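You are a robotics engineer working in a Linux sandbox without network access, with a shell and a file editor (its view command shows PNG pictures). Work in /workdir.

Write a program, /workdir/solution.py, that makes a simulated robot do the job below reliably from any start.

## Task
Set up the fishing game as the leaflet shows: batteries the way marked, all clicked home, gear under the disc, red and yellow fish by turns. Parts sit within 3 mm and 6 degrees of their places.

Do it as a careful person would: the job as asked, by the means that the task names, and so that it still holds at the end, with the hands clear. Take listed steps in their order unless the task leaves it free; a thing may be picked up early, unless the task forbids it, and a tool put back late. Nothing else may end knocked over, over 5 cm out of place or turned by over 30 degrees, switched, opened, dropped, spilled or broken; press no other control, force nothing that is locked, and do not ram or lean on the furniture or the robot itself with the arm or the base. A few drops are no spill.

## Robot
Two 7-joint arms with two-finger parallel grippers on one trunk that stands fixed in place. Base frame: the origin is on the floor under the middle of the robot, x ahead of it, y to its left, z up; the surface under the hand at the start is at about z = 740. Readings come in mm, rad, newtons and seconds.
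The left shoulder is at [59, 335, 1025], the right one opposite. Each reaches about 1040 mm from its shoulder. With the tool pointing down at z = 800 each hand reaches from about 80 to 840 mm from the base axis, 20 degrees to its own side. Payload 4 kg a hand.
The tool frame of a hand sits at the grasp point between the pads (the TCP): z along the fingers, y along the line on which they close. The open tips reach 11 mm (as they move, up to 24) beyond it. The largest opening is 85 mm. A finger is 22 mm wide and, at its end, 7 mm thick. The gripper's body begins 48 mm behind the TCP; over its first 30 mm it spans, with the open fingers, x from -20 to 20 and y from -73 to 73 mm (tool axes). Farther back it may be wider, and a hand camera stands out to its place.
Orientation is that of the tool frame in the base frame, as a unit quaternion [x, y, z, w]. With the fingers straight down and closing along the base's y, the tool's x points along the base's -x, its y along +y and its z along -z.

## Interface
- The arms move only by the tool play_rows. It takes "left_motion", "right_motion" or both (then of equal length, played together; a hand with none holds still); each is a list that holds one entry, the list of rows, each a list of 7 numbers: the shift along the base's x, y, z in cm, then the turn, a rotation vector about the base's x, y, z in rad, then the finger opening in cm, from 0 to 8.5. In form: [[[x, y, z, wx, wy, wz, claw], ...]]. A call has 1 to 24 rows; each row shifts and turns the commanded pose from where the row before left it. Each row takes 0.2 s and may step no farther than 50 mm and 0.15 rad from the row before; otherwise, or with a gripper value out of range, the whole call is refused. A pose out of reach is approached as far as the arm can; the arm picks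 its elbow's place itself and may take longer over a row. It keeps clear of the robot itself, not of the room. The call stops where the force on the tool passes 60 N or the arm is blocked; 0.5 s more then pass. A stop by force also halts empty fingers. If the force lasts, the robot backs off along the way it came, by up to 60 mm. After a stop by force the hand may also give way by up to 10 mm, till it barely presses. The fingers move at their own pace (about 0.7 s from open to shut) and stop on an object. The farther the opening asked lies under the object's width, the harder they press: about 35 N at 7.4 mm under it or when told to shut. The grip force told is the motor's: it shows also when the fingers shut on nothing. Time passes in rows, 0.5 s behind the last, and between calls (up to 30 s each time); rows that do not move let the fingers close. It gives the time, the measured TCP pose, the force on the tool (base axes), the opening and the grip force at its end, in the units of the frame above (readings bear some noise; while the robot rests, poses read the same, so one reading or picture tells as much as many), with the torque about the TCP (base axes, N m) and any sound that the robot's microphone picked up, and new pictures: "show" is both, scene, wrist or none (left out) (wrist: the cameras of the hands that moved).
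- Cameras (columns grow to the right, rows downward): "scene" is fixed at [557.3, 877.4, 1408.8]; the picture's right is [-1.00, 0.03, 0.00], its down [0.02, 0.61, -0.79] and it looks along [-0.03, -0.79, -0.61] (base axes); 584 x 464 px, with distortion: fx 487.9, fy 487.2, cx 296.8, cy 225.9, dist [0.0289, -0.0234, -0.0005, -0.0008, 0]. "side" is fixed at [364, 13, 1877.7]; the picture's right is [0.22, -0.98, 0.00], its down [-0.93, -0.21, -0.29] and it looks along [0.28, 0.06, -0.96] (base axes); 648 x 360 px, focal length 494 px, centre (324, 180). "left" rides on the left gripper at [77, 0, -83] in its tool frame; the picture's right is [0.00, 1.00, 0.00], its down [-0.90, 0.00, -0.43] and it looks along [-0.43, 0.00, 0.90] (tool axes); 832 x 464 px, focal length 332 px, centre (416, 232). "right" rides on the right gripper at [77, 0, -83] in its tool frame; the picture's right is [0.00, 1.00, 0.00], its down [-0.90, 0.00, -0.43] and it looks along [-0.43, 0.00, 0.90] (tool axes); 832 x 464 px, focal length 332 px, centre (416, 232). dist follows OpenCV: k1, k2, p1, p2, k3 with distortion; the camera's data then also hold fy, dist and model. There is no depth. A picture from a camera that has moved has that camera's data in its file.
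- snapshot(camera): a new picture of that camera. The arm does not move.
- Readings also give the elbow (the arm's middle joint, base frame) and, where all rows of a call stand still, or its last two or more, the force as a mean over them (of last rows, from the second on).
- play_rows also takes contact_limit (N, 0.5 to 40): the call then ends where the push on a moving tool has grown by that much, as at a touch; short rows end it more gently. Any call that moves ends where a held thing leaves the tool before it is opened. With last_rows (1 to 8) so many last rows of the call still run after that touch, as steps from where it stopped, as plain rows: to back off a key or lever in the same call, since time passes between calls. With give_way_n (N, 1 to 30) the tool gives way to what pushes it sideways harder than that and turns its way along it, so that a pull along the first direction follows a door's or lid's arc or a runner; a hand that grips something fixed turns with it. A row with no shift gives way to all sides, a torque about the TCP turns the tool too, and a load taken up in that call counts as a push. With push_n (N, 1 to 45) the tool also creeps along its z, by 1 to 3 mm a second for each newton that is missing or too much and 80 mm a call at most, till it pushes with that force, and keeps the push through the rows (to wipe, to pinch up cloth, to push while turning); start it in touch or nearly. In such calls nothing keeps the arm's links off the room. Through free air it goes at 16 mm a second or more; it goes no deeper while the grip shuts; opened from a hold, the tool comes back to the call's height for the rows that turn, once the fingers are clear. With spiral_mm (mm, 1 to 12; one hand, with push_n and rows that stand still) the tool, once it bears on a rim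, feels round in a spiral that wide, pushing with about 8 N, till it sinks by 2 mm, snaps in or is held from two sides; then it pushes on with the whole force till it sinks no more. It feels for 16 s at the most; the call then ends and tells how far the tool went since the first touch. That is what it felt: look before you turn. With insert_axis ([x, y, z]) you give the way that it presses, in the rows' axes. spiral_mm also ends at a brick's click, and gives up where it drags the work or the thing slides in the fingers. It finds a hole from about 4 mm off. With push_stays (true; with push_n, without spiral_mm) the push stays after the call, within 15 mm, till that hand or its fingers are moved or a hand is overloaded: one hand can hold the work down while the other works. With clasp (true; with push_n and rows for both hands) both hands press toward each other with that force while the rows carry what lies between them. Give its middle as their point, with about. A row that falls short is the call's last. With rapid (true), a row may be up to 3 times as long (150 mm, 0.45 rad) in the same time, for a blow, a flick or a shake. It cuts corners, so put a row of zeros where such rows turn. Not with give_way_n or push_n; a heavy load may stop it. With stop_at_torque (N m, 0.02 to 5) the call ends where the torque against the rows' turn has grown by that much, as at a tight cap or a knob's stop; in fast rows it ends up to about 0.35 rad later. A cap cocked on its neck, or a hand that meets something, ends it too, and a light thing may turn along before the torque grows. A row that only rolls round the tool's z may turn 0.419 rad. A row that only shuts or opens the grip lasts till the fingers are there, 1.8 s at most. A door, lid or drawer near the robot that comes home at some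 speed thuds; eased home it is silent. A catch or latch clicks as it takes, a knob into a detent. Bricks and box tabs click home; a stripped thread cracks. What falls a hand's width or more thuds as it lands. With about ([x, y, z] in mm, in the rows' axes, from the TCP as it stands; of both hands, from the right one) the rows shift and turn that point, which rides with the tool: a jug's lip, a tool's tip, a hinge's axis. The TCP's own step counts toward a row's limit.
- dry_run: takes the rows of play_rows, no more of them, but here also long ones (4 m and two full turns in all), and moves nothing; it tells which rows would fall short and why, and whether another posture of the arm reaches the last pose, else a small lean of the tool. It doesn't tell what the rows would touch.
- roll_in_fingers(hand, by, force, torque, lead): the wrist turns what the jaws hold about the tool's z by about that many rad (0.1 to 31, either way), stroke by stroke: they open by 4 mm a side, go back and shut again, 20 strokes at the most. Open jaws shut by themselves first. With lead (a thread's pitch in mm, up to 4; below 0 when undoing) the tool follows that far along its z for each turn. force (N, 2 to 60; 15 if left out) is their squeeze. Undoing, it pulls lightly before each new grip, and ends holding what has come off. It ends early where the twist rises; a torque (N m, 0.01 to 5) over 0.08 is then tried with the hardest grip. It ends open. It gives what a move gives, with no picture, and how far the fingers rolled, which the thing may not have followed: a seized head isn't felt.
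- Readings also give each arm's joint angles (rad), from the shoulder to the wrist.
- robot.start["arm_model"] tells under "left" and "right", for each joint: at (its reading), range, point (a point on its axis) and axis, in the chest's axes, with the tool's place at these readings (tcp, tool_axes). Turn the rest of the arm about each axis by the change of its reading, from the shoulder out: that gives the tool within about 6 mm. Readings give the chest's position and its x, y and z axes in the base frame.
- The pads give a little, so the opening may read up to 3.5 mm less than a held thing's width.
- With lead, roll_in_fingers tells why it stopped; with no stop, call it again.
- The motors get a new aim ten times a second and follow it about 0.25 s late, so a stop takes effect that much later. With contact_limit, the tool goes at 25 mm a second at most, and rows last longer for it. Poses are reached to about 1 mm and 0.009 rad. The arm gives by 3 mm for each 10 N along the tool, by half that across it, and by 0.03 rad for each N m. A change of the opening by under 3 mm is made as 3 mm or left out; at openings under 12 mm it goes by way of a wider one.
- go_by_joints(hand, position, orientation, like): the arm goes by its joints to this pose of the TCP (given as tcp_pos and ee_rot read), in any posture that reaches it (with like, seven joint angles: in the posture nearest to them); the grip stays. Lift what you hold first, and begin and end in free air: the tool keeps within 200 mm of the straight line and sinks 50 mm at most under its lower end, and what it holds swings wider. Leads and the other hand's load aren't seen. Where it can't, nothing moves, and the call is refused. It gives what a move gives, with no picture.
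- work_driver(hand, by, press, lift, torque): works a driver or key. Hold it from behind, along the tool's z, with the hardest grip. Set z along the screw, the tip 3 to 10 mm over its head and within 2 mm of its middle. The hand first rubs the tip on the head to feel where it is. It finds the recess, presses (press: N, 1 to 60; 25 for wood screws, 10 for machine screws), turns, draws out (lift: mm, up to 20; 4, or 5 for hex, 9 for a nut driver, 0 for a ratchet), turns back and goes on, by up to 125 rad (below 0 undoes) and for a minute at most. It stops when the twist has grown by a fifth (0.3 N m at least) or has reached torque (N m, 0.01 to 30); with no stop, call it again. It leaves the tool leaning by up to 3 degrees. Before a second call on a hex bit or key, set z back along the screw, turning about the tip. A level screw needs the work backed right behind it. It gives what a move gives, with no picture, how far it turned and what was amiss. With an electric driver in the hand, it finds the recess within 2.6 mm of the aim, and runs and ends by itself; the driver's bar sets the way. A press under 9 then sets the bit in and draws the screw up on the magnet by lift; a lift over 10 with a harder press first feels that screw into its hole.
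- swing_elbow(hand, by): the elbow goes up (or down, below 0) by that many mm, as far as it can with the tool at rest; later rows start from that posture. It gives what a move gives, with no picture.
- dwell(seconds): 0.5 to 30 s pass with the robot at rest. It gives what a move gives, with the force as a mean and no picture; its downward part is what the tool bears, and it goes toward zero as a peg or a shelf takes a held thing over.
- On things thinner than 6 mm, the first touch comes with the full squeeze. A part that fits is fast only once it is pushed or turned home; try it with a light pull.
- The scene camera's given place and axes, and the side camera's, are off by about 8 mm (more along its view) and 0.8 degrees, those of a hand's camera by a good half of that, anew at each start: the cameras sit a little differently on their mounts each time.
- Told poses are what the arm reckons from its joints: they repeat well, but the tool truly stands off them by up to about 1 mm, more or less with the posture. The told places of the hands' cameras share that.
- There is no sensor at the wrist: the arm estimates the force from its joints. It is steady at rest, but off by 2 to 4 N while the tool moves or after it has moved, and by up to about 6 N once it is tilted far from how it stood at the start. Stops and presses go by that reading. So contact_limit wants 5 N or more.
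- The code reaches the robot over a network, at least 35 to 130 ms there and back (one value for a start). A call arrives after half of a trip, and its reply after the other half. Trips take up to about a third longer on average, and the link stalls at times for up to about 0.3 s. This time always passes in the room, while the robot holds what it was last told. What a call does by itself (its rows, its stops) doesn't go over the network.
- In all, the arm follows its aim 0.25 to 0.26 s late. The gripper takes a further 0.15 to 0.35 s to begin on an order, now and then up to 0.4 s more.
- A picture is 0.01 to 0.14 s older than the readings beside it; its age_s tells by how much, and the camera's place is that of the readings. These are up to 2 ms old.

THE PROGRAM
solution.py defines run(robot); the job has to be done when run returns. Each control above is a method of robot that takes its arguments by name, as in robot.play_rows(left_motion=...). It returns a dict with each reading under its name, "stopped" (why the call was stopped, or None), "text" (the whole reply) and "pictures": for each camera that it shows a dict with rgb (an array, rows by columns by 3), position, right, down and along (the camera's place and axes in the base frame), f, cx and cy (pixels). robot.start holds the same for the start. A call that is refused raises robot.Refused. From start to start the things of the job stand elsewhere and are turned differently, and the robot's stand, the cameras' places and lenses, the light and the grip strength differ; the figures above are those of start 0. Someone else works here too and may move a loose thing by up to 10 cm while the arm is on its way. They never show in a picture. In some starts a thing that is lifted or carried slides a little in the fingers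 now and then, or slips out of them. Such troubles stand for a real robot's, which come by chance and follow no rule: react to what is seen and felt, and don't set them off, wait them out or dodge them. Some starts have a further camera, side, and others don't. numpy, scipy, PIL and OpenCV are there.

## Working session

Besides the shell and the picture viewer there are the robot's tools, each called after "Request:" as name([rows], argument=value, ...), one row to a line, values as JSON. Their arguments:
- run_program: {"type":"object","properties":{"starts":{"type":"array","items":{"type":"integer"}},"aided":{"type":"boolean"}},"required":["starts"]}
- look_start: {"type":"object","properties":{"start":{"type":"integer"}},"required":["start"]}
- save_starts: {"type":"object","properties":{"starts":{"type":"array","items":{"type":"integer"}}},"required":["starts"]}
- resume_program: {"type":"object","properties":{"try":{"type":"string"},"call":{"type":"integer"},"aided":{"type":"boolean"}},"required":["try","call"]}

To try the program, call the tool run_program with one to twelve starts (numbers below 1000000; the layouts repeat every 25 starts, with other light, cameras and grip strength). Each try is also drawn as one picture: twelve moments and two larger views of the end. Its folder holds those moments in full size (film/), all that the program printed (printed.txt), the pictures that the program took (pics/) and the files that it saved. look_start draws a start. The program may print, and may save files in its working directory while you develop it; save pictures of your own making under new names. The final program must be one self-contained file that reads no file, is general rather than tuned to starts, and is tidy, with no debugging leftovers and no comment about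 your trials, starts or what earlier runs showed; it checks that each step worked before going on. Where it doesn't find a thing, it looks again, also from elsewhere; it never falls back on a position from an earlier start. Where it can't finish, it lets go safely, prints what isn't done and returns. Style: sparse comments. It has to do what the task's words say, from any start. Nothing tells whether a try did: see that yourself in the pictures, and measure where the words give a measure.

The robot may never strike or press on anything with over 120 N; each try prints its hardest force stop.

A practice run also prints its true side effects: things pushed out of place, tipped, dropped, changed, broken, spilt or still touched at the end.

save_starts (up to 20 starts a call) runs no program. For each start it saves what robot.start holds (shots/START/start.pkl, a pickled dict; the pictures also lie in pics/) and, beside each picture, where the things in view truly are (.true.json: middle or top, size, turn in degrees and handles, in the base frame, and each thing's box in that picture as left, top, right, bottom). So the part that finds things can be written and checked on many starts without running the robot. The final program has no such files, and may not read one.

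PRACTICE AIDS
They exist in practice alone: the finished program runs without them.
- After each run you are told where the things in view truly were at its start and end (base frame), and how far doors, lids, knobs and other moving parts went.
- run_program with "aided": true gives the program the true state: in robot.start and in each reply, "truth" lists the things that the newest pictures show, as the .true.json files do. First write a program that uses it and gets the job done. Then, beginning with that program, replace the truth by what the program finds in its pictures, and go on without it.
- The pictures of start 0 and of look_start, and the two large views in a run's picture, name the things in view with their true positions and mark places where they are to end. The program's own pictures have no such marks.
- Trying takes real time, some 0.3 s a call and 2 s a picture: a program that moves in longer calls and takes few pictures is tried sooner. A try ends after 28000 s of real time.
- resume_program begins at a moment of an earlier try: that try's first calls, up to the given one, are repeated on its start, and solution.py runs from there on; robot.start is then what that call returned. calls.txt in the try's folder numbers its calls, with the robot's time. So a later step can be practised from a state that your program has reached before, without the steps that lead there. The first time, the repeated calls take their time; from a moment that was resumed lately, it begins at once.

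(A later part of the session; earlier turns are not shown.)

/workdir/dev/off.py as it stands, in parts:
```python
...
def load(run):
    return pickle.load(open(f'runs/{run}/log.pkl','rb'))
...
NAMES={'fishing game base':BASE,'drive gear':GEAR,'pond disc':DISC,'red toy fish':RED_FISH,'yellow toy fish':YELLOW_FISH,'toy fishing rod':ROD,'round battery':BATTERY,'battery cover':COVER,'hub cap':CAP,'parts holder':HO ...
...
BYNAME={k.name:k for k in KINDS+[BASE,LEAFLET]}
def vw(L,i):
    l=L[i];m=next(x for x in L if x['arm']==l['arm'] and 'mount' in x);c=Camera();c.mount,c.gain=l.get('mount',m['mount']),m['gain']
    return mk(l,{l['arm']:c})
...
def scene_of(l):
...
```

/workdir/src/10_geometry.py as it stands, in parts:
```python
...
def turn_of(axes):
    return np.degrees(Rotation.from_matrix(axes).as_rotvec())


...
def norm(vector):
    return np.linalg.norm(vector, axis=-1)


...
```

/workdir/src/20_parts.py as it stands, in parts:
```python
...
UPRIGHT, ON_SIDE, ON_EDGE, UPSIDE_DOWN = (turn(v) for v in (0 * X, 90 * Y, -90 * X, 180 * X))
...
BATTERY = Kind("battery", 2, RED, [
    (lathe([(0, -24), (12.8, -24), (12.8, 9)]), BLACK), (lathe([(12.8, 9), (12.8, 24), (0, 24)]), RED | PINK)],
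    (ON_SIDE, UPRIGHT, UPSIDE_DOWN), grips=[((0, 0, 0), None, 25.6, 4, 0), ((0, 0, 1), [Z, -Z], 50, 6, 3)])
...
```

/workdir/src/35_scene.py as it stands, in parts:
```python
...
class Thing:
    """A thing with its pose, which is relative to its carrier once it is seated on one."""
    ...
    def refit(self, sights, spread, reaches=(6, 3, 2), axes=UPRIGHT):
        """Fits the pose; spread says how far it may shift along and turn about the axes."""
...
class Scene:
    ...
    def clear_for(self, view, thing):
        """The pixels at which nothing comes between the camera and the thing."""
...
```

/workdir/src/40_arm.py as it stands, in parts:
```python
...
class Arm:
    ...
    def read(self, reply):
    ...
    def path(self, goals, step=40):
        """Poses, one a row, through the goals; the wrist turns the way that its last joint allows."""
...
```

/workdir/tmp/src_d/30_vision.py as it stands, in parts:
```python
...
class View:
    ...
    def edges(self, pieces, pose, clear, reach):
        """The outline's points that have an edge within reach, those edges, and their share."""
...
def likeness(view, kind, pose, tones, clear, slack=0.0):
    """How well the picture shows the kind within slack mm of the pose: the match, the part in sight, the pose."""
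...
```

Request:
run_program(starts=[328,350,361,367], aided=true)

```text
start 328: the program ran to its end; ended at 1287 s after 470 calls; force stops 0; side effects: none; picture: runs/021_start328/film.png
truly, at the start (base frame, mm): fishing game base middle [465.0, -192.0, 776.0], turned 14.0 degrees; drive gear middle [662.0, -123.0, 745.0], turned 75.0 degrees; pond disc middle [404.0, 84.0, 760.0], turned -156.0 degrees; red toy fish middle [777.0, -76.0, 760.0], turned 116.0 degrees; yellow toy fish middle [719.0, 29.0, 760.0], turned -134.0 degrees; red toy fish middle [787.0, 176.0, 760.0], turned 96.0 degrees; yellow toy fish middle [433.0, 234.0, 760.0], turned -54.0 degrees; red toy fish middle [506.0, 241.0, 760.0], turned -47.0 degrees; yellow toy fish middle [721.0, 259.0, 760.0], turned -48.0 degrees; toy fishing rod middle [665.0, -374.0, 820.0], turned -85.0 degrees; toy fishing rod middle [670.0, -430.0, 820.0], turned -85.0 degrees; round battery middle [727.0, -253.0, 753.0], turned -26.0 degrees; round battery middle [650.0, -12.0, 753.0], turned -52.0 degrees; battery cover middle [677.0, -514.0, 758.0], turned -95.0 degrees; hub cap middle [901.0, -389.0, 749.0], turned 128.0 degrees; parts holder middle [616.0, -406.0, 760.0], turned -85.0 degrees
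truly, at the end (base frame, mm): fishing game base middle [465.0, -192.0, 776.0], turned 14.0 degrees; drive gear middle [481.0, -188.0, 765.0], turned -166.0 degrees; pond disc middle [425.0, -202.0, 783.0], turned -165.0 degrees; red toy fish middle [410.0, -254.0, 795.0], turned 16.0 degrees; yellow toy fish middle [456.0, -245.0, 800.0], turned 35.0 degrees; red toy fish middle [388.0, -164.0, 795.0], turned 13.0 degrees; yellow toy fish middle [373.0, -217.0, 795.0], turned 12.0 degrees; red toy fish middle [477.0, -189.0, 795.0], turned 14.0 degrees; yellow toy fish middle [440.0, -150.0, 795.0], turned 16.0 degrees; toy fishing rod middle [551.0, -107.0, 830.0], turned 19.0 degrees; toy fishing rod middle [582.0, -231.0, 830.0], turned 24.0 degrees; round battery middle [556.0, -185.0, 773.0], turned 14.0 degrees; round battery middle [549.0, -155.0, 773.0], turned 14.0 degrees; battery cover middle [553.0, -170.0, 786.0], turned -165.0 degrees; hub cap middle [425.0, -202.0, 814.0], turned 35.0 degrees; parts holder middle [616.0, -406.0, 760.0], turned -85.0 degrees
Trying again: the battery has slipped out of the fingers.
Trying again: the battery has slipped out of the fingers.
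The battery does not sit in its place.
Trying again: the cover has slipped out of the fingers.
Trying again: the gear does not go in.
Trying again: the disc has slipped out of the fingers.
Trying again: the hub cap has slipped out of the fingers.
The hub cap does not sit in its place.
Trying again: the red fish has slipped out of the fingers.
The red fish does not sit in its place.
Trying again: the yellow fish has slipped out of the fingers.
Trying again: the rod has slipped out of the fingers.
Trying again: the rod has slipped out of the fingers.

start 350: the program ran to its end; ended at 1788 s after 650 calls; force stops 0; side effects: none; picture: runs/021_start350/film.png
truly, at the start (base frame, mm): fishing game base middle [660.0, 32.0, 776.0], turned -1.0 degrees; drive gear middle [548.0, -182.0, 745.0], turned 152.0 degrees; pond disc middle [531.0, 251.0, 760.0], turned -56.0 degrees; red toy fish middle [705.0, 252.0, 760.0], turned -62.0 degrees; yellow toy fish middle [750.0, 196.0, 760.0], turned -113.0 degrees; red toy fish middle [691.0, 395.0, 760.0], turned -59.0 degrees; yellow toy fish middle [539.0, 475.0, 760.0], turned -135.0 degrees; red toy fish middle [748.0, 367.0, 760.0], turned 152.0 degrees; yellow toy fish middle [848.0, 415.0, 760.0], turned 150.0 degrees; toy fishing rod middle [715.0, -208.0, 820.0], turned -88.0 degrees; toy fishing rod middle [716.0, -264.0, 820.0], turned -88.0 degrees; round battery middle [739.0, -425.0, 753.0], turned 21.0 degrees; round battery middle [717.0, -345.0, 753.0], turned -37.0 degrees; battery cover middle [803.0, -195.0, 758.0], turned 108.0 degrees; hub cap middle [894.0, -238.0, 749.0], turned -29.0 degrees
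truly, at the end (base frame, mm): fishing game base middle [656.0, 27.0, 776.0], turned 1.0 degrees; drive gear middle [673.0, 27.0, 765.0], turned -179.0 degrees; pond disc middle [614.0, 26.0, 783.0], turned -59.0 degrees; red toy fish middle [588.0, -20.0, 795.0], turned 3.0 degrees; yellow toy fish middle [642.0, -20.0, 795.0], turned -1.0 degrees; red toy fish middle [668.0, 27.0, 795.0], turned -1.0 degrees; yellow toy fish middle [641.0, 73.0, 795.0], turned -29.0 degrees; red toy fish middle [587.0, 72.0, 795.0], turned 0.0 degrees; yellow toy fish middle [560.0, 26.0, 795.0], turned -1.0 degrees; toy fishing rod middle [761.0, -33.0, 830.0], turned 174.0 degrees; toy fishing rod middle [760.0, 89.0, 830.0], turned 21.0 degrees; round battery middle [746.0, 43.0, 773.0], turned 0.0 degrees; round battery middle [746.0, 12.0, 773.0], turned 1.0 degrees; battery cover middle [746.0, 28.0, 786.0], turned 1.0 degrees; hub cap middle [614.0, 26.0, 814.0], turned -125.0 degrees; parts holder middle [662.0, -237.0, 760.0], turned -89.0 degrees
Trying again: the battery has slipped out of the fingers.
The battery does not sit in its place.
Trying again: the battery has slipped out of the fingers.
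Trying again: the cover has slipped out of the fingers.
Trying again: the gear has slipped out of the fingers.
Trying again: the hub cap has slipped out of the fingers.
Trying again: the hub cap has slipped out of the fingers.
Trying again: the red fish has slipped out of the fingers.
Trying again: the red fish has slipped out of the fingers.
Trying again: the yellow fish has slipped out of the fingers.
Trying again: the yellow fish has slipped out of the fingers.
Trying again: the rod has slipped out of the fingers.
Trying again: the fingers did not close on the rod.
Trying again: the rod has slipped out of the fingers.
The rod does not sit in its place.

start 361: the program ran to its end; ended at 1573 s after 572 calls; force stops 0; side effects: none; picture: runs/021_start361/film.png
truly, at the start (base frame, mm): fishing game base middle [594.0, -54.0, 776.0], turned 18.0 degrees; drive gear middle [500.0, -327.0, 745.0], turned 139.0 degrees; pond disc middle [539.0, 192.0, 760.0], turned -89.0 degrees; red toy fish middle [700.0, 119.0, 760.0], turned 143.0 degrees; yellow toy fish middle [688.0, 223.0, 760.0], turned 108.0 degrees; red toy fish middle [676.0, 335.0, 760.0], turned 44.0 degrees; yellow toy fish middle [479.0, 321.0, 760.0], turned 152.0 degrees; red toy fish middle [602.0, 384.0, 760.0], turned -68.0 degrees; yellow toy fish middle [750.0, 339.0, 760.0], turned -99.0 degrees; toy fishing rod middle [669.0, -244.0, 820.0], turned -91.0 degrees; toy fishing rod middle [668.0, -300.0, 820.0], turned -91.0 degrees; round battery middle [442.0, -243.0, 753.0], turned -172.0 degrees; round battery middle [708.0, -363.0, 753.0], turned -106.0 degrees; battery cover middle [530.0, -418.0, 758.0], turned 71.0 degrees; hub cap middle [646.0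, -429.0, 749.0], turned 30.0 degrees; parts holder middle [617.0, -271.0, 760.0], turned -91.0 degrees
truly, at the end (base frame, mm): fishing game base middle [594.0, -54.0, 776.0], turned 18.0 degrees; drive gear middle [610.0, -49.0, 765.0], turned 106.0 degrees; pond disc middle [554.0, -67.0, 783.0], turned -100.0 degrees; red toy fish middle [605.0, -49.0, 795.0], turned 22.0 degrees; yellow toy fish middle [565.0, -14.0, 795.0], turned 22.0 degrees; red toy fish middle [512.0, -33.0, 795.0], turned 24.0 degrees; yellow toy fish middle [596.0, -103.0, 795.0], turned -76.0 degrees; red toy fish middle [544.0, -121.0, 795.0], turned 20.0 degrees; yellow toy fish middle [503.0, -85.0, 795.0], turned 21.0 degrees; toy fishing rod middle [673.0, 37.0, 830.0], turned 21.0 degrees; toy fishing rod middle [714.0, -85.0, 830.0], turned 23.0 degrees; round battery middle [675.0, -12.0, 773.0], turned 18.0 degrees; round battery middle [684.0, -40.0, 773.0], turned 19.0 degrees; battery cover middle [680.0, -26.0, 786.0], turned 18.0 degrees; hub cap middle [554.0, -68.0, 814.0], turned 42.0 degrees; parts holder middle [616.0, -271.0, 760.0], turned -91.0 degrees
Trying again: the battery has slipped out of the fingers.
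Trying again: the battery has slipped out of the fingers.
Trying again: the cover has slipped out of the fingers.
Trying again: the gear has slipped out of the fingers.
Trying again: the hub cap has slipped out of the fingers.
Trying again: the red fish has slipped out of the fingers.
Trying again: the red fish has slipped out of the fingers.
Trying again: the red fish has slipped out of the fingers.
Trying again: the yellow fish has slipped out of the fingers.
Trying again: the yellow fish has slipped out of the fingers.
Trying again: the rod has slipped out of the fingers.
Trying again: the rod has slipped out of the fingers.

start 367: the program ran to its end; ended at 1544 s after 561 calls; force stops 0; side effects: none; picture: runs/021_start367/film.png
truly, at the start (base frame, mm): fishing game base middle [449.0, 16.0, 776.0], turned 0.0 degrees; drive gear middle [696.0, -239.0, 745.0], turned -114.0 degrees; pond disc middle [563.0, 234.0, 760.0], turned -177.0 degrees; red toy fish middle [745.0, 83.0, 760.0], turned 77.0 degrees; yellow toy fish middle [756.0, 152.0, 760.0], turned 26.0 degrees; red toy fish middle [749.0, 239.0, 760.0], turned -116.0 degrees; yellow toy fish middle [581.0, 451.0, 760.0], turned -9.0 degrees; red toy fish middle [529.0, 420.0, 760.0], turned -134.0 degrees; yellow toy fish middle [739.0, 310.0, 760.0], turned -51.0 degrees; toy fishing rod middle [623.0, -311.0, 820.0], turned -113.0 degrees; toy fishing rod middle [601.0, -362.0, 820.0], turned -113.0 degrees; round battery middle [627.0, -114.0, 753.0], turned -176.0 degrees; round battery middle [669.0, 58.0, 753.0], turned -111.0 degrees; battery cover middle [379.0, -361.0, 758.0], turned -65.0 degrees; hub cap middle [706.0, -350.0, 749.0], turned 85.0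 degrees; parts holder middle [564.0, -317.0, 760.0], turned -113.0 degrees
truly, at the end (base frame, mm): fishing game base middle [449.0, 16.0, 776.0], turned 0.0 degrees; drive gear middle [464.0, 16.0, 765.0], turned -90.0 degrees; pond disc middle [407.0, 16.0, 783.0], turned -180.0 degrees; red toy fish middle [460.0, 16.0, 795.0], turned 5.0 degrees; yellow toy fish middle [434.0, -31.0, 795.0], turned -1.0 degrees; red toy fish middle [379.0, 62.0, 795.0], turned 0.0 degrees; yellow toy fish middle [354.0, 16.0, 795.0], turned -71.0 degrees; red toy fish middle [383.0, -24.0, 800.0], turned -12.0 degrees; yellow toy fish middle [434.0, 63.0, 795.0], turned 0.0 degrees; toy fishing rod middle [552.0, -52.0, 830.0], turned 7.0 degrees; toy fishing rod middle [553.0, 77.0, 830.0], turned 7.0 degrees; round battery middle [539.0, 0.0, 773.0], turned 0.0 degrees; round battery middle [539.0, 30.0, 773.0], turned -1.0 degrees; battery cover middle [539.0, 15.0, 786.0], turned -1.0 degrees; hub cap middle [407.0, 16.0, 814.0], turned 92.0 degrees; parts holder middle [564.0, -317.0, 760.0], turned -113.0 degrees
Trying again: the battery has slipped out of the fingers.
Trying again: the battery has slipped out of the fingers.
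Trying again: the cover has slipped out of the fingers.
Trying again: the fingers did not close on the gear.
Trying again: the gear has slipped out of the fingers.
Trying again: the hub cap has slipped out of the fingers.
Trying again: the red fish has slipped out of the fingers.
Trying again: the red fish has slipped out of the fingers.
Trying again: the red fish has slipped out of the fingers.
Trying again: the yellow fish has slipped out of the fingers.
Trying again: the yellow fish has slipped out of the fingers.
Trying again: the yellow fish has slipped out of the fingers.
The yellow fish does not sit in its place.
Trying again: the rod has slipped out of the fingers.
Trying again: the rod has slipped out of the fingers.
```

```bash
cd /workdir; cat dev/story.sh; grep -n "slipped" runs/021_start367/out.txt; grep -n "slipped" runs/021_start328/out.txt; cat dev/debug.py
```

```text
#!/bin/bash
# story.sh run 'from' 'to'
sed -n "/$2/,/$3/p" runs/$1/out.txt | grep -v "   held\|  lined\|swing_elbow" | sed 's/TRUE//; s/yaw /y/g; s/tilt /t/g; s/\.[0-9]\([] ]\)/\1/g; s/  */ /g' | cut -c1-200 | awk '/ plan /{last=$0; n++; next} {if(last) print n"x", last; last=""; n=0; print}' | head -${4:-40}
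13:90s p13 c25 TROUBLE in line_up the battery has slipped out of the fingers [563.5  37.9 841.7] yaw 158 tilt 0 w 16.7
36:199s p31 c67 TROUBLE in line_up the battery has slipped out of the fingers [554.4 -22.3 840. ] yaw -37 tilt 1 w 16.3
60:310s p49 c109 TROUBLE in line_up the cover has slipped out of the fingers [ 380.4 -303.6  835.2] yaw -57 tilt 0 w 4.0
86:445s p73 c158 TROUBLE in line_up the gear has slipped out of the fingers [ 681.5 -231.   859.9] yaw 155 tilt 0 w 17.7
117:582s p96 c209 TROUBLE in line_up the hub cap has slipped out of the fingers [488.5 -64.1 858. ] yaw -145 tilt 0 w 20.7
143:693s p116 c251 TROUBLE in line_up the red fish has slipped out of the fingers [475.8 148.3 850.2] yaw 70 tilt 1 w 14.8
175:845s p140 c306 TROUBLE in line_up the red fish has slipped out of the fingers [550.4 248.6 839. ] yaw 28 tilt 0 w 15.2
206:974s p162 c355 TROUBLE in line_up the red fish has slipped out of the fingers [380.  -30.  881.9] yaw 58 tilt 0 w 14.8
217:1018s p169 c370 TROUBLE in line_up the yellow fish has slipped out of the fingers [532.9 350.7 833.5] yaw -111 tilt 0 w 14.8
237:1107s p185 c403 TROUBLE in line_up the yellow fish has slipped out of the fingers [368.   75.1 877.8] yaw 94 tilt 10 w 15.2
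277:1263s p214 c467 TROUBLE in line_up the yellow fish has slipped out of the fingers [433.1 -30.2 876.9] yaw 163 tilt 0 w 14.8
301:1377s p234 c506 TROUBLE in line_up the rod has slipped out of the fingers [ 657.3 -161.3 1013.5] yaw -66 tilt 0 w 0.0
322:1455s p247 c534 TROUBLE in line_up the rod has slipped out of the fingers [ 597.2 -149.5  946.9] yaw -79 tilt 0 w 0.0
15:88s p13 c27 TROUBLE in line_up the battery has slipped out of the fingers [ 603.6 -156.9  839. ] yaw -174 tilt 0 w 16.8
37:173s p30 c64 TROUBLE in line_up the battery has slipped out of the fingers [ 554.2 -184.8  837.7] yaw -166 tilt 0 w 16.8
62:289s p49 c105 TROUBLE in line_up the cover has slipped out of the fingers [ 568.9 -335.2  861.3] yaw 151 tilt 6 w 4.4
132:582s p95 c222 TROUBLE in line_up the disc has slipped out of the fingers [421.8 -71.6 884. ] yaw -161 tilt 0 w 25.2
152:670s p111 c256 TROUBLE in line_up the hub cap has slipped out of the fingers [ 422.7 -197.4  859. ] yaw 114 tilt 30 w 21.2
175:784s p129 c295 TROUBLE in line_up the red fish has slipped out of the fingers [ 476.7 -188.5  876.4] yaw 149 tilt 1 w 15.1
241:1081s p174 c405 TROUBLE in line_up the yellow fish has slipped out of the fingers [ 465.  -243.5  877.9] yaw 146 tilt 20 w 14.8
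250:1123s p181 c419 TROUBLE in line_up the rod has slipped out of the fingers [ 672.  -346.7  936.2] yaw 85 tilt 0 w 0.0
267:1207s p194 c446 TROUBLE in line_up the rod has slipped out of the fingers [ 656.8 -396.6  935.8] yaw -135 tilt 0 w 0.0


import pickle, time, traceback
_run = run
def run(robot):
    np.set_printoptions(precision=1, suppress=True, linewidth=250)
    LOG = []; out = open('out.txt', 'w'); S = dict(t=0, job=None, truth=None); CALLS = []
    NAMES = {'fishing game base': BASE, 'drive gear': GEAR, 'pond disc': DISC, 'red toy fish': RED_FISH, 'yellow toy fish': YELLOW_FISH, 'toy fishing rod': ROD, 'round battery': BATTERY, 'battery cover': COVER, 'hub cap': CAP, 'parts holder': HOLDER}
    def P(*a): print(f"{S['t']:.0f}s p{len(LOG) - 1} c{len(CALLS)}", *a, file=out, flush=True)
    def pp(T): return f"{T[:3, 3]} yaw {wrap(heading(T[:3, 1]) - 90):.0f} tilt {angle_between(T[:3, 2], Z * np.sign(T[2, 2] + .3)):.0f}"
    def tr(th):
        c = [t for t in S['truth'] or [] if NAMES.get(t['name']) is th.kind]
        if not c: return ''
        t = min(c, key=lambda t: norm(t['centre'] - th.middle)); return f"TRUE d{th.middle - t['centre']} yaw {t['yaw']} tilt {t['tilt']}"
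    def pack(r):
        d = {k: v for k, v in r.items() if k not in ('pictures', 'arm_model')}
        d['text'] = '\n'.join(l for l in r.get('text', '').split('\n') if 'heard' in l or 'reach' in l)
        d['pictures'] = {}
        for n in ('left', 'right'):
            if n in r.get('pictures', {}):
                d['pictures'][n] = len(LOG); S['truth'] = r.get('truth')
                LOG.append(dict(tag=f"{r['time_s']:.0f}s", arm=n, png=cv2.imencode('.png', r['pictures'][n]['rgb'])[1], tool=frame(r[n + '_tcp_pos'], Rotation.from_quat(r[n + '_ee_rot']).as_matrix()), w=r[n + '_width'], truth=r.get('truth')))
        return d
    class R:
        start = robot.start; Refused = robot.Refused
        def __getattr__(s, name):
            def f(**k):
                job = S['job']; key = job and job.arm.name + '_motion'
                if name == 'play_rows' and job and job.scene.held and S.get('drop') is not None and 'contact_limit' not in k:
                    rows = k[key][0]; n = S['drop']; S['drop'] -= len(rows)
                    if n < len(rows):
                        S['drop'] = None
                        wide = min(job.arm.width / 10 + 2.2, 8.5)
                        rows = rows[:n] + [x[:6] + [wide] for x in (rows[n:n + 4] + [[0] * 7] * 6)[:6]]
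                        if len(rows) > 24: robot.play_rows(**{key: [rows[:-24]]})
                        robot.play_rows(**{key: [rows[-24:]]}); P('INJECT', job.scene.held.kind.name)
                        r = robot.play_rows(**{key: [[[0] * 6 + [job.arm.opening / 10]] * 4]}); r['stopped'] = 'injected'; S['t'] = r['time_s']
                        CALLS.extend([(name, k, pack(r))] * (2 + (len(rows) > 24))); return r
                r = getattr(robot, name)(**k); S['t'] = r['time_s']; CALLS.append((name, k, pack(r)))
                if name != 'play_rows': P('   ' + name, np.degrees(r[k['hand'] + '_joint angles']).round())
                if CALLS[-1][2]['text'] and name != 'swing_elbow': P('   TEXT', CALLS[-1][2]['text'][:260])
                if r['stopped'] and 'as was asked' not in r['stopped']: P('   STOP', r['stopped'][:200])
                return r
            return f
    START = pack(robot.start)
    def hook(cls, name, after):
        f = getattr(cls, name)
        def g(s, *a, **k):
            t = time.process_time()
            try: r = f(s, *a, **k)
            except Trouble as e:
                if not hasattr(e, 'told'): e.told = 1; P('TROUBLE in', name, e, pp(S['job'].arm.pose), 'w', S['job'].arm.width)
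                raise
            after(s, r, time.process_time() - t, *a); return r
        setattr(cls, name, g)
    hook(Planner, 'choose', lambda s, r, t, *a: P('  plan', a[1].kind.name, f'{r.cost:.1f} ({t:.1f}s)', *([r.arm.name, 'w', r.width, pp(r.thing.pose @ inverse(r.hold)), '->', 'seat' if r.seat.carrier else 'TABLE', pp(r.goal @ inverse(r.hold)), '| thing', pp(r.thing.pose), tr(r.thing)] if r.arm else [pp(x.pose) for x in a[0]])))
    hook(Job, 'take', lambda s, r, t, *a: P(' took w', s.arm.width))
    hook(Job, 'see_held', lambda s, r, t, *a: P('   held', *(['SLID', apply(s.scene.held.place, s.scene.held.kind.middle) - apply(s.first_hold[0], s.scene.held.kind.middle), turn_of(s.scene.held.place[:3, :3] @ s.first_hold[0][:3, :3].T)[1].round()] if not np.allclose(s.first_hold[0], s.scene.held.place) else []), pp(s.scene.held.pose), tr(s.scene.held)))
    hook(Job, 'line_up', lambda s, r, t, *a: P('  lined', f'{r.cost:.1f}', np.round(getattr(s.scene.base, 'match', 0), 2).tolist(), pp(s.scene.base.pose), tr(s.scene.base)))
    hook(Job, 'put', lambda s, r, t, *a: P(' put', a[0].thing.kind.name, f"short {getattr(s, 'short', 0):.1f}", tr(a[0].thing)))
    hook(Job, 'press', lambda s, r, t, *a: P(' press', r, f"short {getattr(s, 'short', 0):.1f}", tr(a[0].part)))
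    hook(Job, 'in_place', lambda s, r, t, *a: P(' in_place', r, a[0].kind.name, s.off))
    hook(Job, 'calibrate_arm', lambda s, r, t, *a: P('calibrated', s.arm.name, s.arm.camera.mount[:3, 3]))
    hook(Planner, 'dragging', lambda s, r, t, *a: P('  DRAG', f'({t:.0f}s)', r[0].name, pp(r[1]), r[2]))
    hook(Scene, 'hunt', lambda s, r, t, *a: P('  HUNT', a[0].name, a[1].round(), f'({t:.0f}s)', *[f"{getattr(x, 'match', '')} askew {x.askew} {pp(x.pose)} {tr(x)}" for x in s.of(a[0]) if x not in a[3]]))
    for n in ('approach', 'fill', 'recover'): hook(Job, n, lambda *a: None)
    hook(Job, 'fit_part', lambda s, r, t, *a: P('DONE', a[0].kind.name, f'cpu {t:.0f}'))
    rng = np.random.default_rng(int(1000 * sum(robot.start['left_tcp_pos']) + robot.start['pictures']['left']['rgb'].sum()))
    init, line_up = Job.__init__, Job.line_up
    def inited(s, r): init(s, r); S['job'] = s
    def lined(s, plan):
        if plan.seat.carrier and not hasattr(plan.seat, 'tried'):
            plan.seat.tried = 1
            if rng.random() < DROPS.get(plan.seat.kind.name, DROPS.get('*', 0)): S['drop'] = int(rng.uniform(0, len(s.arm.path([plan.goal @ inverse(plan.hold)], 29)) + 4))
        try: return line_up(s, plan)
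        finally: S['drop'] = None
    Job.__init__, Job.line_up = inited, lined
    fit_part = Job.fit_part
    def fitted(s, seat):
        if hasattr(seat, 'gave_up'): raise Missing('gave up')
        try: fit_part(s, seat)
        except Missing as e:
            if not DROPS or seat.kind is DISC: raise
            seat.gave_up = 1; P('TROUBLE GAVE UP', e); s.stand_clear()
    Job.fit_part = fitted
    notice = Scene.notice
    def noticed(s, view):
        before = list(s.things); notice(s, view)
        m = [f"-{t.kind.name}{t.middle.round()}" for t in before if t not in s.things] + [f"+{t.kind.name}{t.middle.round()}t{angle_between(t.pose[:3, 2], Z):.0f}" for t in s.things if t not in before]
        if m: P('   scene', *m)
        for l in LOG:
            if np.allclose(l['tool'], view.tool) and 'things' not in l: l['things'] = [(t.kind.name, t.pose) for t in s.things]; l['mount'] = view.camera.mount; l['gain'] = view.camera.gain
    Scene.notice = noticed
    try: _run(R())
    except Exception: P(traceback.format_exc()); print('CRASH', traceback.format_exc()[-300:])
    finally:
        P('END'); pickle.dump(LOG, open('log.pkl', 'wb')); pickle.dump((START, CALLS), open('calls.pkl', 'wb'))
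```

```bash
cd /workdir; sed -n 204,212p runs/021_start367/out.txt | cut -c1-200; sed -n 239,246p runs/021_start328/out.txt | cut -c1-200; cat dev/see.py | head -30; cat dev/zoom.py | head -30
```

```text
967s p162 c353  took w 23.9
967s p162 c353 INJECT red fish
974s p162 c355 TROUBLE in line_up the red fish has slipped out of the fingers [380.  -30.  881.9] yaw 58 tilt 0 w 14.8
978s p163 c357    scene +red fish[381. -24. 802.]t88
987s p165 c359    scene +red fish[381. -24. 802.]t88
998s p166 c362    swing_elbow [ 61.  32.  20.  93. -12.  57. -99.]
998s p166 c362  in_place True red fish [True, 1.9, True, 3.6, True, 2.2, True, 2.4]
998s p166 c362 DONE red fish cpu 9
998s p166 c362   plan yellow fish 0.5 (0.2s) left w 24 [580.3 451.4 782. ] yaw -114 tilt 0 -> seat [433.8  62.3 816.8] yaw -106 tilt 0 | thing [580.3 451.4 740. ] yaw -9 tilt 0 TRUE d[-0.7  0.4 -0. ] 
1070s p174 c402  took w 24.5
1076s p174 c403 INJECT yellow fish
1081s p174 c405 TROUBLE in line_up the yellow fish has slipped out of the fingers [ 465.  -243.5  877.9] yaw 146 tilt 20 w 14.8
1085s p175 c407    scene +yellow fish[ 460. -246.  802.]t88
1102s p178 c411  in_place True yellow fish [True, 5.6, True, 2.6, True, 12.6, True, 3.0]
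1102s p178 c411 DONE yellow fish cpu 5
1102s p178 c411   plan rod 0.6 (0.3s) right w 5.4 [ 668.7 -373.6  888.3] yaw 81 tilt 0 -> seat [ 550.8 -104.1  898.2] yaw 179 tilt 0 | thing [ 668.7 -373.6  749.9] yaw -84 tilt 0 TRUE d[ 3.7  0.4 -0.1
1108s p179 c412   plan rod 0.2 (0.1s) right w 5.4 [ 668.2 -373.3  888.3] yaw 78 tilt 0 -> seat [ 550.2 -103.4  898.4] yaw 179 tilt 0 | thing [ 668.1 -373.3  749.9] yaw -87 tilt 0 TRUE d[ 3.2  0.7 -0.1
# see.py run scale crop|- mode(o=overlay,t=tones,r=raw) idx...   (run may be repeated as run:idx)
exec(open('dev/off.py').read())
run,sc,crop,mode=sys.argv[1],float(sys.argv[2]),sys.argv[3],sys.argv[4];crop=[0,0,832,464] if crop=='-' else list(map(int,crop.split(',')))
ims=[];L=load(run)
for a in sys.argv[5:]:
    if ':' in a: run,a=a.split(':');L=load(run)
    i=int(a);v=vw(L,i)
    for m in mode:
        if m=='o':
            im=overlay(v,[([p for p in BYNAME[n].pieces],P) for n,P in v.l.get('things',[]) if n!='leaflet' and apply(inverse(v.pose),P[:3,3])[2]>20 and abs(v.project(P[:3,3])-CENTRE).max()<900],sc)
        else: im=cv2.resize(tone_im(v) if m=='t' else v.raw[...,::-1],None,fx=sc,fy=sc,interpolation=cv2.INTER_AREA if sc<1 else cv2.INTER_CUBIC)
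        x0,y0,x1,y1=[int(c*sc) for c in crop];im=im[y0:y1,x0:x1].copy();cv2.putText(im,f"{run[4:]} {i}",(5,15),0,.5,(0,0,255),1);ims.append(im)
sheet(ims)
# zoom.py run x,y,z half idx... : raw + tone crops round a point
exec(open('dev/off.py').read())
L=load(sys.argv[1]);p=np.array(sys.argv[2].split(','),float);h=int(sys.argv[3]);a=[];b=[]
for i in sys.argv[4:]:
    v=vw(L,int(i));c=tuple(map(float,v.project(p)))
    for o,im in((a,v.raw[...,::-1].copy()),(b,tone_im(v))): o.append(cv2.resize(cv2.getRectSubPix(im,(2*h,2*h),c),(240,240),interpolation=cv2.INTER_CUBIC))
sheet(a+b,len(a))
```

```bash
cd /workdir; export OMP_NUM_THREADS=1; python dev/zoom.py 021_start367 381,-26,795 60 163 164 165 166; cp tmp/a.png tmp/b.png;  python dev/zoom.py 021_start328 458,-245,795 60 175 176 177 178; python - <<'EOF'
import cv2,numpy as np
a=cv2.imread('/workdir/tmp/a.png');b=cv2.imread('/workdir/tmp/b.png')
cv2.imwrite('/workdir/tmp/a.png',np.vstack([b[:240],a[:240]]))
EOF
```

```text
(no output)
```

View /workdir/tmp/a.png

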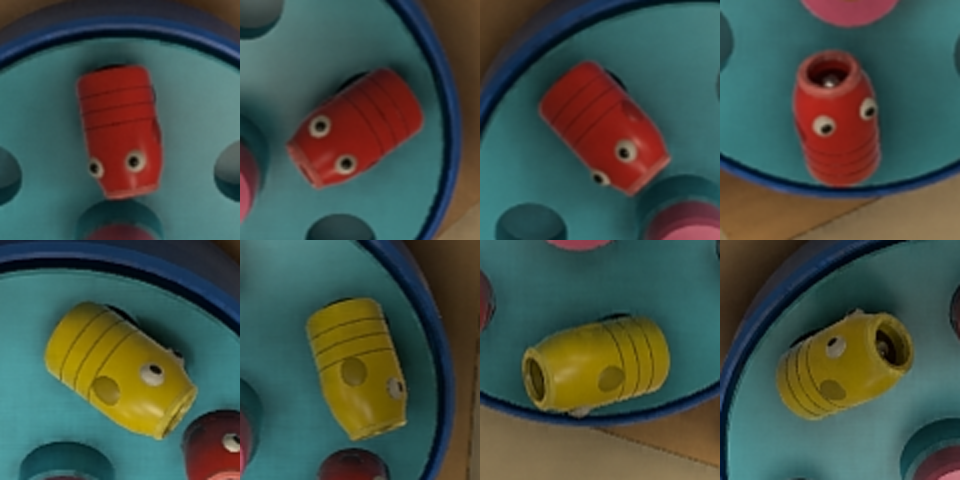

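```bash
cd /workdir; cat dev/off.py; cat src/30_vision*
```

```text
import sys,pickle,glob,time
sys.path.insert(0,'.')
for f in sorted(glob.glob('src/*.py')): exec(compile(open(f).read(),f,'exec'))
np.set_printoptions(precision=2,suppress=True,linewidth=200)
PAL=np.array([[90,90,90],[40,90,150],[255,255,255],[0,0,0],[0,0,255],[200,100,255],[0,230,255],[0,200,0],[200,200,0],[255,60,0],[128,0,128],[160,160,160]],np.uint8)
def load(run):
    return pickle.load(open(f'runs/{run}/log.pkl','rb'))
def mk(l,cams):
    rgb=cv2.imdecode(l['png'],1);v=View(cams[l['arm']],rgb,l['tool'],l['w']);v.raw=rgb;v.l=l;return v
NAMES={'fishing game base':BASE,'drive gear':GEAR,'pond disc':DISC,'red toy fish':RED_FISH,'yellow toy fish':YELLOW_FISH,'toy fishing rod':ROD,'round battery':BATTERY,'battery cover':COVER,'hub cap':CAP,'parts holder':HOLDER}
def true_pose(t):
    k=NAMES[t['name']];P=flat(*t['centre'][:2],t['foot_top_z'][0],t['yaw'])
    if k is BASE: P=P@flat(-42,0,0)
    if k is ROD: P=P@flat(0,2.5,0)
    if k is BATTERY: P=flat(*t['centre'],t['yaw'])@frame((-1,0,0),ON_SIDE)
    return k,P
def overlay(v,items,sc=2,crop=None,reach=3):
    im=cv2.resize(v.raw,None,fx=sc,fy=sc,interpolation=cv2.INTER_CUBIC)[...,::-1].copy()
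    for pieces,pose,*c in items:
        clear=c[0] if c else v.clear
        for p,t in pieces:
            if t==ANY: cv2.polylines(im,[cv2.convexHull(np.round(np.clip((v.project(apply(pose,p))+.5)*sc-.5,-9000,9000)).astype(np.int32))],True,(255,0,255),1)
        for uv,col in((v.outline(pieces,pose,clear)[1],(0,255,0)),(v.edges(pieces,pose,clear,reach)[1],(255,255,255))):
            for p in np.round((uv+.5)*sc-.5).astype(int):
                if 0<=p[0]<im.shape[1] and 0<=p[1]<im.shape[0]: im[p[1],p[0]]=col
    if crop is not None: im=cv2.getRectSubPix(im,(int(crop[2]*sc),int(crop[3]*sc)),(float(crop[0]*sc),float(crop[1]*sc)))
    return im
def sheet(ims,c=None,out='tmp/a.png'):
    h,w=max(i.shape[0] for i in ims),max(i.shape[1] for i in ims);c=c or max(1,min(len(ims),1750//w))
    ims=[cv2.copyMakeBorder(i,0,h-i.shape[0],0,w-i.shape[1],0) for i in ims]
    while len(ims)%c: ims.append(ims[0]*0)
    cv2.imwrite(out,np.vstack([np.hstack(ims[i:i+c]) for i in range(0,len(ims),c)]))
def cams_for(s):
    cams={}
    for n,(m,g) in pickle.load(open('tmp/cams.pkl','rb'))[s].items(): cams[n]=Camera();cams[n].mount=m
    return cams
def err(th,truth):
    c=[true_pose(t)[1] for t in truth if NAMES.get(t['name']) is th.kind]
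    if not c: return None
    P=min(c,key=lambda P:norm(apply(P,th.kind.middle)-th.middle))
    return th.middle-apply(P,th.kind.middle),angle_between(P[:3,2],th.pose[:3,2]),wrap(angle_about(P[:3,0],th.pose[:3,0],P[:3,2]),th.kind.period)
BYNAME={k.name:k for k in KINDS+[BASE,LEAFLET]}
def vw(L,i):
    l=L[i];m=next(x for x in L if x['arm']==l['arm'] and 'mount' in x);c=Camera();c.mount,c.gain=l.get('mount',m['mount']),m['gain']
    return mk(l,{l['arm']:c})
def tone_im(v):
    im=np.full(SHAPE+(3,),90,np.uint8)
    for b in range(9): im[v.tones>>b&1>0]=PAL[b+1]
    im[(v.tones&RED>0)&(v.tones&PINK>0)]=(255,0,255);im[~v.clear]//=2;return im
def scene_of(l):
    sc=Scene();base=dict(l['things'])['base'];sc.base.pose=base;sc.things.append(sc.base)
    for n,P in sorted(l['things'],key=lambda x:x[0]!='disc'):
        if n=='base': continue
        th=Thing(BYNAME[n],P);sc.things.append(th);q=apply(inverse(base),th.middle)
        if th.kind.grips and -80<q[0]<175 and abs(q[1])<85 and 20<q[2]<(95 if n in('rod','hub cap') else 60):
            th.attach(sc.of(DISC)[0] if 'fish' in n else sc.base);sc.seated.append(th)
    return sc
# ---------------------------------------------------------------- pictures

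FOCAL, CENTRE, SHAPE = 331.5, np.array([415.5, 231.5]), (464, 832)
TABLE_COLOUR = 0.55 * np.array([1.14, 1, 0.76], np.float32)


def sample(image, uv):
    spots = uv.reshape(len(uv), -1, 2).astype(np.float32)
    return cv2.remap(image, spots, None, cv2.INTER_LINEAR).reshape(uv.shape[:-1] + image.shape[2:])


def grown(mask, pixels):
    return cv2.dilate(np.uint8(mask > 0), np.ones((2 * pixels + 1,) * 2, np.uint8)) > 0


def fill(canvas, uv, value):
    hull = cv2.convexHull(np.round(16 * np.clip(uv, -9000, 9000)).astype(np.int32))
    cv2.fillConvexPoly(canvas, hull, int(value), shift=4)


def balanced(rgb):
    """Evens out the drift of the table's tint across a picture, and the picture's brightness."""
    shade = np.log(cv2.resize(rgb, None, fx=1 / 8, fy=1 / 8, interpolation=cv2.INTER_AREA) / TABLE_COLOUR)
    tint = shade - shade[..., 1:2]
    table = (shade[..., 1] > -0.9) & (abs(tint @ (1, 0, 0.3)) < 0.05) & (abs(tint[..., 2] + 0.02) < 0.11)
    mean = cv2.GaussianBlur(np.dstack([tint * table[..., None], table]), (0, 0), 7)
    level = shade[..., 1][table].sum() / (table.sum() + 300)
    return rgb * cv2.resize(np.exp(-mean[..., :3] / (mean[..., 3:] + 0.05) - float(level)), SHAPE[::-1])


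class Camera:
    def __init__(self):
        self.mount = frame((76.9, 0, -83), turn(-25.49 * Y) @ turn(90 * Z))
        self.gain, self.calibrated = None, False


class View:
    """A hand camera's picture, balanced on the table's colour and sorted into tones."""

    def __init__(self, camera, rgb, tool, width):
        self.camera, self.tool, self.width, self.depth = camera, tool, width, {}
        self.clear = ~grown(self.paint([(points, ANY) for points in fingers(width) + [PALM]], tool), 2)
        rgb = rgb + np.float32(0.5)
        if camera.gain is None:
            uv = self.project(box(280, 800, -550, 450, TABLE, TABLE, 10))
            colours = sample(rgb, uv[sample(self.clear.astype(np.float32), uv) == 1])
            tints = np.log(colours / colours[:, 1:2])
            typical = colours[norm(tints - np.median(tints, 0)) < 0.12]
            camera.gain = TABLE_COLOUR / typical.mean(0)
        self.rgb = balanced(rgb * camera.gain)
        hue, vivid, value = cv2.split(cv2.cvtColor(cv2.GaussianBlur(self.rgb, (0, 0), 0.7), cv2.COLOR_RGB2HSV))
        hue, bright = (hue + 90) % 360 - 90, value > 0.6

        def band(low, high, least):
            return (hue > low) & (hue <= high) & (vivid > least)
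        rules = {RED: band(-3, 18, 0.55), PINK: band(-40, 0, 0.3) | band(0, 10, 0.3) & (vivid < 0.6),
                 YELLOW: band(38, 68, 0.63) | band(50, 68, 0.42) | (band(40, 68, 0.52) | band(45, 68, 0.4)) & bright,
                 GREEN: band(68, 150, 0.33), TEAL: band(150, 201, 0.2), BLUE: band(201, 245, 0.33),
                 BLACK: (value < 0.5) & (vivid < np.interp(value, (0.2, 0.3, 0.4), (0.42, 0.33, 0.24))),
                 PALE: (value > 0.25) & (vivid < 0.24), WOOD: band(18, 35, 0.39)}
        self.tones = sum(np.uint16(tone) * rule for tone, rule in rules.items())

    @property
    def pose(self):
        return self.tool @ self.camera.mount

    def project(self, points, pose=None):
        seen = apply(inverse(self.pose if pose is None else pose), points)
        return seen[..., :2] / np.maximum(seen[..., 2:], 5) * FOCAL + CENTRE

    def rays(self, uv):
        rays = (np.asarray(uv) - CENTRE) / FOCAL @ self.pose[:3, :2].T + self.pose[:3, 2]
        return rays / norm(rays)[..., None]

    def ground(self, uv, z):
        """Where the rays of these pixels meet the height z."""
        rays = self.rays(uv)
        return self.pose[:3, 3] + rays * (z - self.pose[2, 3]) / np.minimum(rays[..., 2:], -0.01)

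    def paint(self, pieces, pose, corner=(0, 0), scale=1, shape=SHAPE):
        canvas = np.zeros(shape, np.uint16)
        from_below = (self.pose[:3, 3] - pose[:3, 3]) @ pose[:3, 2] < 0
        for points, tone in pieces[::-1 if from_below else 1]:
            fill(canvas, (self.project(apply(pose, points)) - corner) * scale, tone)
        return canvas

    def depths(self, points):
        """A coarse depth picture of the points."""
        depth = np.full(np.floor_divide(SHAPE, 4), 9999, np.float32)
        cells = (self.project(points) // 4).astype(int)[:, ::-1]
        inside = ((cells >= 0) & (cells < depth.shape)).all(1)
        np.minimum.at(depth, tuple(cells[inside].T), norm(points[inside] - self.pose[:3, 3]).astype(np.float32))
        return cv2.erode(depth, np.ones((3, 3), np.uint8))

    def grain(self):
        """The direction of the picture's edges as a doubled angle, so that their brighter side does not count."""
        shade = np.log(cv2.GaussianBlur(self.rgb, (0, 0), 0.8) + 0.06)
        squares = (cv2.Sobel(shade, -1, 1, 0) + 1j * cv2.Sobel(shade, -1, 0, 1)) ** 2
        grain = self.clear * squares.sum(2) / (abs(squares).sum(2) + 0.5)
        return np.dstack([grain.real, grain.imag])

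    def outline(self, pieces, pose, clear):
        """Points of the pieces that lie on a visible edge, with their pixels, normals and tones."""
        found = []
        for points, tone in pieces:
            if tone == ANY:
                continue
            uv = self.project(apply(pose, points))
            order = cv2.convexHull(uv.astype(np.float32), returnPoints=False)[:, 0]
            order = np.r_[order, order[0]]
            sides = np.diff(uv[order], axis=0)
            lengths = np.r_[0, np.cumsum(norm(sides))]
            along = np.arange(1, lengths[-1], np.clip(lengths[-1] / 150, 1.5, 20))
            side = sides[np.searchsorted(lengths, along) - 1]
            spots = np.column_stack([np.interp(along, lengths, values) for values in points[order].T])
            found.append(np.c_[spots, side[:, ::-1] * (1, -1) / norm(side)[:, None], np.full(len(side), tone)])
        points, normals, tones = np.split(np.vstack(found), [3, 5], axis=1)
        uv = self.project(apply(pose, points))
        across = np.round(uv[:, None] + normals[:, None] * np.array([-1.5, 2, 4])[:, None])
        same = sample(self.paint(pieces, pose), across) == tones
        keep = (same == (True, False, False)).all(1) & sample(clear.astype(np.uint8), across).all(1)
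        return points[keep], uv[keep], normals[keep], tones[keep].astype(int)

    def edges(self, pieces, pose, clear, reach):
        """The outline's points that have an edge within reach, those edges, and their share."""
        points, uv, normals, tones = self.outline(pieces, pose, clear)
        if not len(points):
            return points, uv, normals, 0

        def across(steps):
            return uv[:, None] + normals[:, None] * steps[:, None]
        steps = np.arange(-reach - 3, reach + 3.1, 0.5)
        shades = np.log(sample(self.rgb, across(steps)) + 0.06)
        own = np.where(tones == HOLE, -4 * shades.mean(2), sample(self.tones, np.round(across(steps))) & tones > 0)
        drop = cv2.filter2D(own, -1, -np.sign(np.arange(-6.0, 7))[None] / 6)
        drop /= np.maximum(drop.max(1, keepdims=True), 1)
        sharp = norm(cv2.filter2D(shades, -1, np.array([[-1, -2, -2, 0, 2, 2, 1]]) / 5))
        hidden = cv2.dilate(1 - sample(clear.astype(np.uint8), np.round(across(steps))), np.ones((1, 9), np.uint8))
        peaks = (sharp == cv2.dilate(sharp, np.ones((1, 7), np.uint8))) & (hidden == 0)
        scores = (peaks * np.minimum(sharp / 0.15, 1) * (0.4 + 0.6 * drop))[:, 6:-6]
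        rows, shifts = np.arange(len(uv)), np.mgrid[-reach:reach + 1, -reach:reach + 1].reshape(2, -1)
        moves = normals @ shifts[:, norm(shifts.T) <= reach]
        support = cv2.GaussianBlur(scores, (9, 1), 1.6)[rows[:, None], np.round(2 * (moves + reach)).astype(int)]
        agreed = moves[:, np.argmax(support.sum(0) * (1 - abs(moves).max(0) / (5 * reach))), None]
        best = np.argmax(scores ** 2 / (1 + ((steps[6:-6] - agreed) / (0.2 * reach + 0.5)) ** 2), 1)
        found = scores[rows, best] > 0.25
        before, at, after = (sharp[rows, best + k] for k in (5, 6, 7))
        uv = uv + normals * (steps[6 + best] + (after - before) / (8 * at - 4 * (after + before) + 1e-6))[:, None]
        return points[found], uv[found], normals[found], np.clip(2 * scores[rows, best] - 0.5, 0, 1).mean()


def fit(sights, poses_for, spread, reaches, start=0):
    """The changes, each within about its spread, that lay outlines on the pictures' edges.

    Sights are (view, pieces, clear pixels, weight); poses_for(changes) gives a pose for each.
    """
    spread = np.asarray(spread, float)
    change = np.zeros(len(spread)) + start
    for reach in reaches:
        edges = [view.edges(pieces, pose, clear, reach)
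                 for (view, pieces, clear, _), pose in zip(sights, poses_for(change))]
        trust = np.concatenate([np.full(len(found[0]), 75 * sight[3] / max(len(found[0]), 30))
                                for sight, found in zip(sights, edges)])

        def gaps(trial):
            return np.concatenate([((sight[0].project(apply(pose, points)) - uv) * normals).sum(1)
                                   for sight, pose, (points, uv, normals, _) in zip(sights, poses_for(trial), edges)])
        gap = gaps(change)
        slopes = np.column_stack([(gaps(change + step) - gap) / 0.01 for step in 0.01 * np.eye(len(spread))])
        step = np.zeros(len(spread))
        for softness in (2, 3, 5, 5):
            weighted = slopes.T * trust / (1 + ((gap + slopes @ step) * softness / reach) ** 2)
            step = -np.linalg.solve(weighted @ slopes + np.diag(spread ** -2), weighted @ gap + change / spread ** 2)
        change += step
    return change


def slid(kind, hold, before, now):
    """The pose in the hand of a part that had the pose hold in an earlier picture."""
    pose, old, new = before.tool @ hold, before.grain(), now.grain()
    rows, columns = np.nonzero(grown(before.paint(kind.pieces, pose), 2) & (norm(old) > 0.3))
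    ranges = before.depths(apply(pose, kind.skin))[rows // 4, columns // 4]
    keep = np.flatnonzero(ranges < 9999)[::len(rows) // 800 + 1]
    if len(keep) < 30:
        return hold
    points = before.pose[:3, 3] + before.rays(np.c_[columns, rows][keep]) * ranges[keep, None]
    points, old = apply(inverse(pose), points), old[rows[keep], columns[keep]]

    def scored(down, drop, tilt):
        moved = nudged(hold, np.r_[drop * down, tilt * Y], (tip_reach(now.width) - 6) * Z)
        there = sample(new, now.project(apply(now.tool @ moved, points)))
        match = (old * there).sum() / np.sqrt((old ** 2).sum() * (there ** 2).sum() + 1)
        return match - 0.06 * bool(drop) - 0.11 * bool(tilt), moved
    downs = [unit(-view.tool[2, :3] * (1, 0, 1)) for view in (before, now)]
    return max((scored(down, drop, tilt) for down in downs
                for drop in spaced(-6, 15, 0.5) for tilt in spaced(-12, 12, 1)), key=first)[1]


def likeness(view, kind, pose, tones, clear, slack=0.0):
    """How well the picture shows the kind within slack mm of the pose: the match, the part in sight, the pose."""
    middle = apply(pose, kind.middle)
    uv = view.project(apply(pose, kind.hull))
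    low, high = np.maximum(uv.min(0), -300), np.minimum(uv.max(0), np.add(SHAPE[::-1], 300))
    if (high - low < 4).any():
        return 0, 0, pose
    scale = min(1, (120 if kind.radius > 45 else 40) / np.sqrt(np.prod(high - low)))
    play = int(np.ceil(slack * scale * FOCAL / norm(middle - view.pose[:3, 3])))
    rim = 10 if kind.radius > 100 else 3
    corner, size = np.floor(low) - rim / scale, ((high - low) * scale).astype(int) + 2 * rim + 2
    model = view.paint(kind.pieces, pose, corner, scale, size[::-1])
    shrink = np.c_[scale * np.eye(2), play - scale * corner]
    tones, clear = (cv2.warpAffine(image.astype(np.uint16), shrink, size + 2 * play, flags=cv2.INTER_NEAREST)
                    for image in (tones, clear))

    def overlap(image, stencil):
        return cv2.matchTemplate((image * clear).astype(np.float32), stencil.astype(np.float32), cv2.TM_CCORR)
    own = {tone for _, tone in kind.pieces if tone < HOLE}
    body = (model > 0) & (model < HOLE)
    in_sight = overlap(1, body)
    spill = overlap(tones & int(np.bitwise_or.reduce([*own])) > 0, grown(model, rim) & (model == 0))
    hits = sum(overlap(tones & tone > 0, model == tone) for tone in own)
    match = hits / (np.maximum(in_sight, 0.3 * body.sum()) + spill + 1)
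    row, column = np.unravel_index(match.argmax(), match.shape)
    place = view.ground(view.project(middle) + (np.array([column, row]) - play) / scale, middle[2])
    return match[row, column], in_sight[row, column] / (body.sum() + 1), shifted(pose, place - middle)
```

```bash
cd /workdir; export OMP_NUM_THREADS=1; cat > dev/seatstat.py <<'EOF'
# seatstat.py runglob : evidence for seated parts in the pictures used by in_place
exec(open('dev/off.py').read())
import re,os
rows=[]
for d in sorted(sum([glob.glob('runs/'+g) for g in sys.argv[1:]],[])):
    run=os.path.basename(d);L=load(run);todo={}
    for line in open(d+'/out.txt'):
        m=re.match(r'\d+s p(\d+) c\d+  in_place (\w+) ([a-z ]+) (\[.*\])',line)
        if m:
            for k in range(len(eval(m[4]))//2): todo.setdefault(int(m[1])-k,set()).add(m[3])
    for i,names in sorted(todo.items()):
        if 'things' not in L[i]: continue
        try: sc=scene_of(L[i])
        except Exception: continue
        v=vw(L,i)
        for th in sc.seated:
            k=th.kind
            if k.name not in names or norm(turn_of(th.pose[:3,:3]@ (ON_SIDE if k is BATTERY else UPRIGHT).T)[:2])>3 and k is not BATTERY: continue
            c=[t for t in L[i]['truth'] or [] if NAMES.get(t['name']) is k]
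            if not c: continue
            t=min(c,key=lambda t:norm(t['centre']-th.middle));e=norm(t['centre']-th.middle)
            sc2=copy(sc);sc2.things=[o for o in sc.things if o is th or not(o.kind is k and norm(o.middle-th.middle)<20)]
            clear=sc2.clear_for(v,th)
            m,seen,pose=likeness(v,k,th.pose,v.tones,clear,3)
            if seen<.45: continue
            x=Thing(k,th.pose);x.refit([(v,k.pieces,clear,1)],(2,2,.3,1,1,1),(4,2))
            sh=v.edges(k.pieces,x.pose,clear,2)[3]
            rows.append((k.name,e>5 or (t['tilt']>12 and k is not BATTERY),m,seen,sh,run,i,e,t['tilt']))
pickle.dump(rows,open('tmp/seatstat.pkl','wb'))
for n in BYNAME:
    g=np.array([r[2:5] for r in rows if r[0]==n and not r[1]])
    if len(g): print(n,len(g),'match',np.percentile(g[:,0],[0,2,10,50]),'share',np.percentile(g[:,2],[0,2,10,50]))
    print('   bad:',*[f"{r[5][-3:]}:{r[6]} m{r[2]:.2f} s{r[4]:.2f} e{r[7]:.0f} t{r[8]:.0f};" for r in rows if r[0]==n and r[1] and r[2]>.45][:14])
EOF
time python dev/seatstat.py '021*' '020*'
```

```text
disc 11 match [0.98 0.98 0.98 0.99] share [0.97 0.97 0.98 0.99]
   bad:
   bad:
cover 14 match [0.75 0.78 0.9  0.95] share [0.76 0.76 0.78 0.85]
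   bad:
battery 48 match [0.74 0.75 0.8  0.89] share [0.41 0.62 0.7  0.88]
   bad: 350:22 m0.46 s0.41 e129 t80; 350:23 m0.45 s0.40 e129 t80;
hub cap 17 match [0.77 0.78 0.81 0.83] share [0.77 0.79 0.88 0.95]
   bad:
red fish 135 match [0.56 0.59 0.65 0.75] share [0.7  0.73 0.75 0.84]
   bad: 342:150 m0.69 s0.23 e23 t0; 367:164 m0.78 s0.39 e9 t65; 367:165 m0.77 s0.42 e10 t65; 367:166 m0.73 s0.49 e10 t65; 367:258 m0.84 s0.61 e9 t65; 367:259 m0.65 s0.39 e9 t65; 367:261 m0.71 s0.24 e9 t65; 367:262 m0.86 s0.33 e9 t65; 367:263 m0.66 s0.42 e9 t65;
yellow fish 130 match [0.59 0.6  0.65 0.73] share [0.52 0.7  0.76 0.84]
   bad: 328:176 m0.76 s0.43 e9 t58; 328:177 m0.73 s0.37 e10 t58; 328:178 m0.65 s0.46 e10 t58; 328:205 m0.76 s0.48 e10 t58; 328:206 m0.73 s0.44 e10 t58; 367:216 m0.54 s0.20 e22 t0;
rod 74 match [0.51 0.54 0.6  0.73] share [0.61 0.66 0.73 0.85]
   bad:
gear 14 match [0.87 0.88 0.92 0.93] share [0.66 0.68 0.73 0.83]
   bad:
   bad:
   bad:
real	0m21.227s
user	0m19.235s
sys	0m1.054s
```

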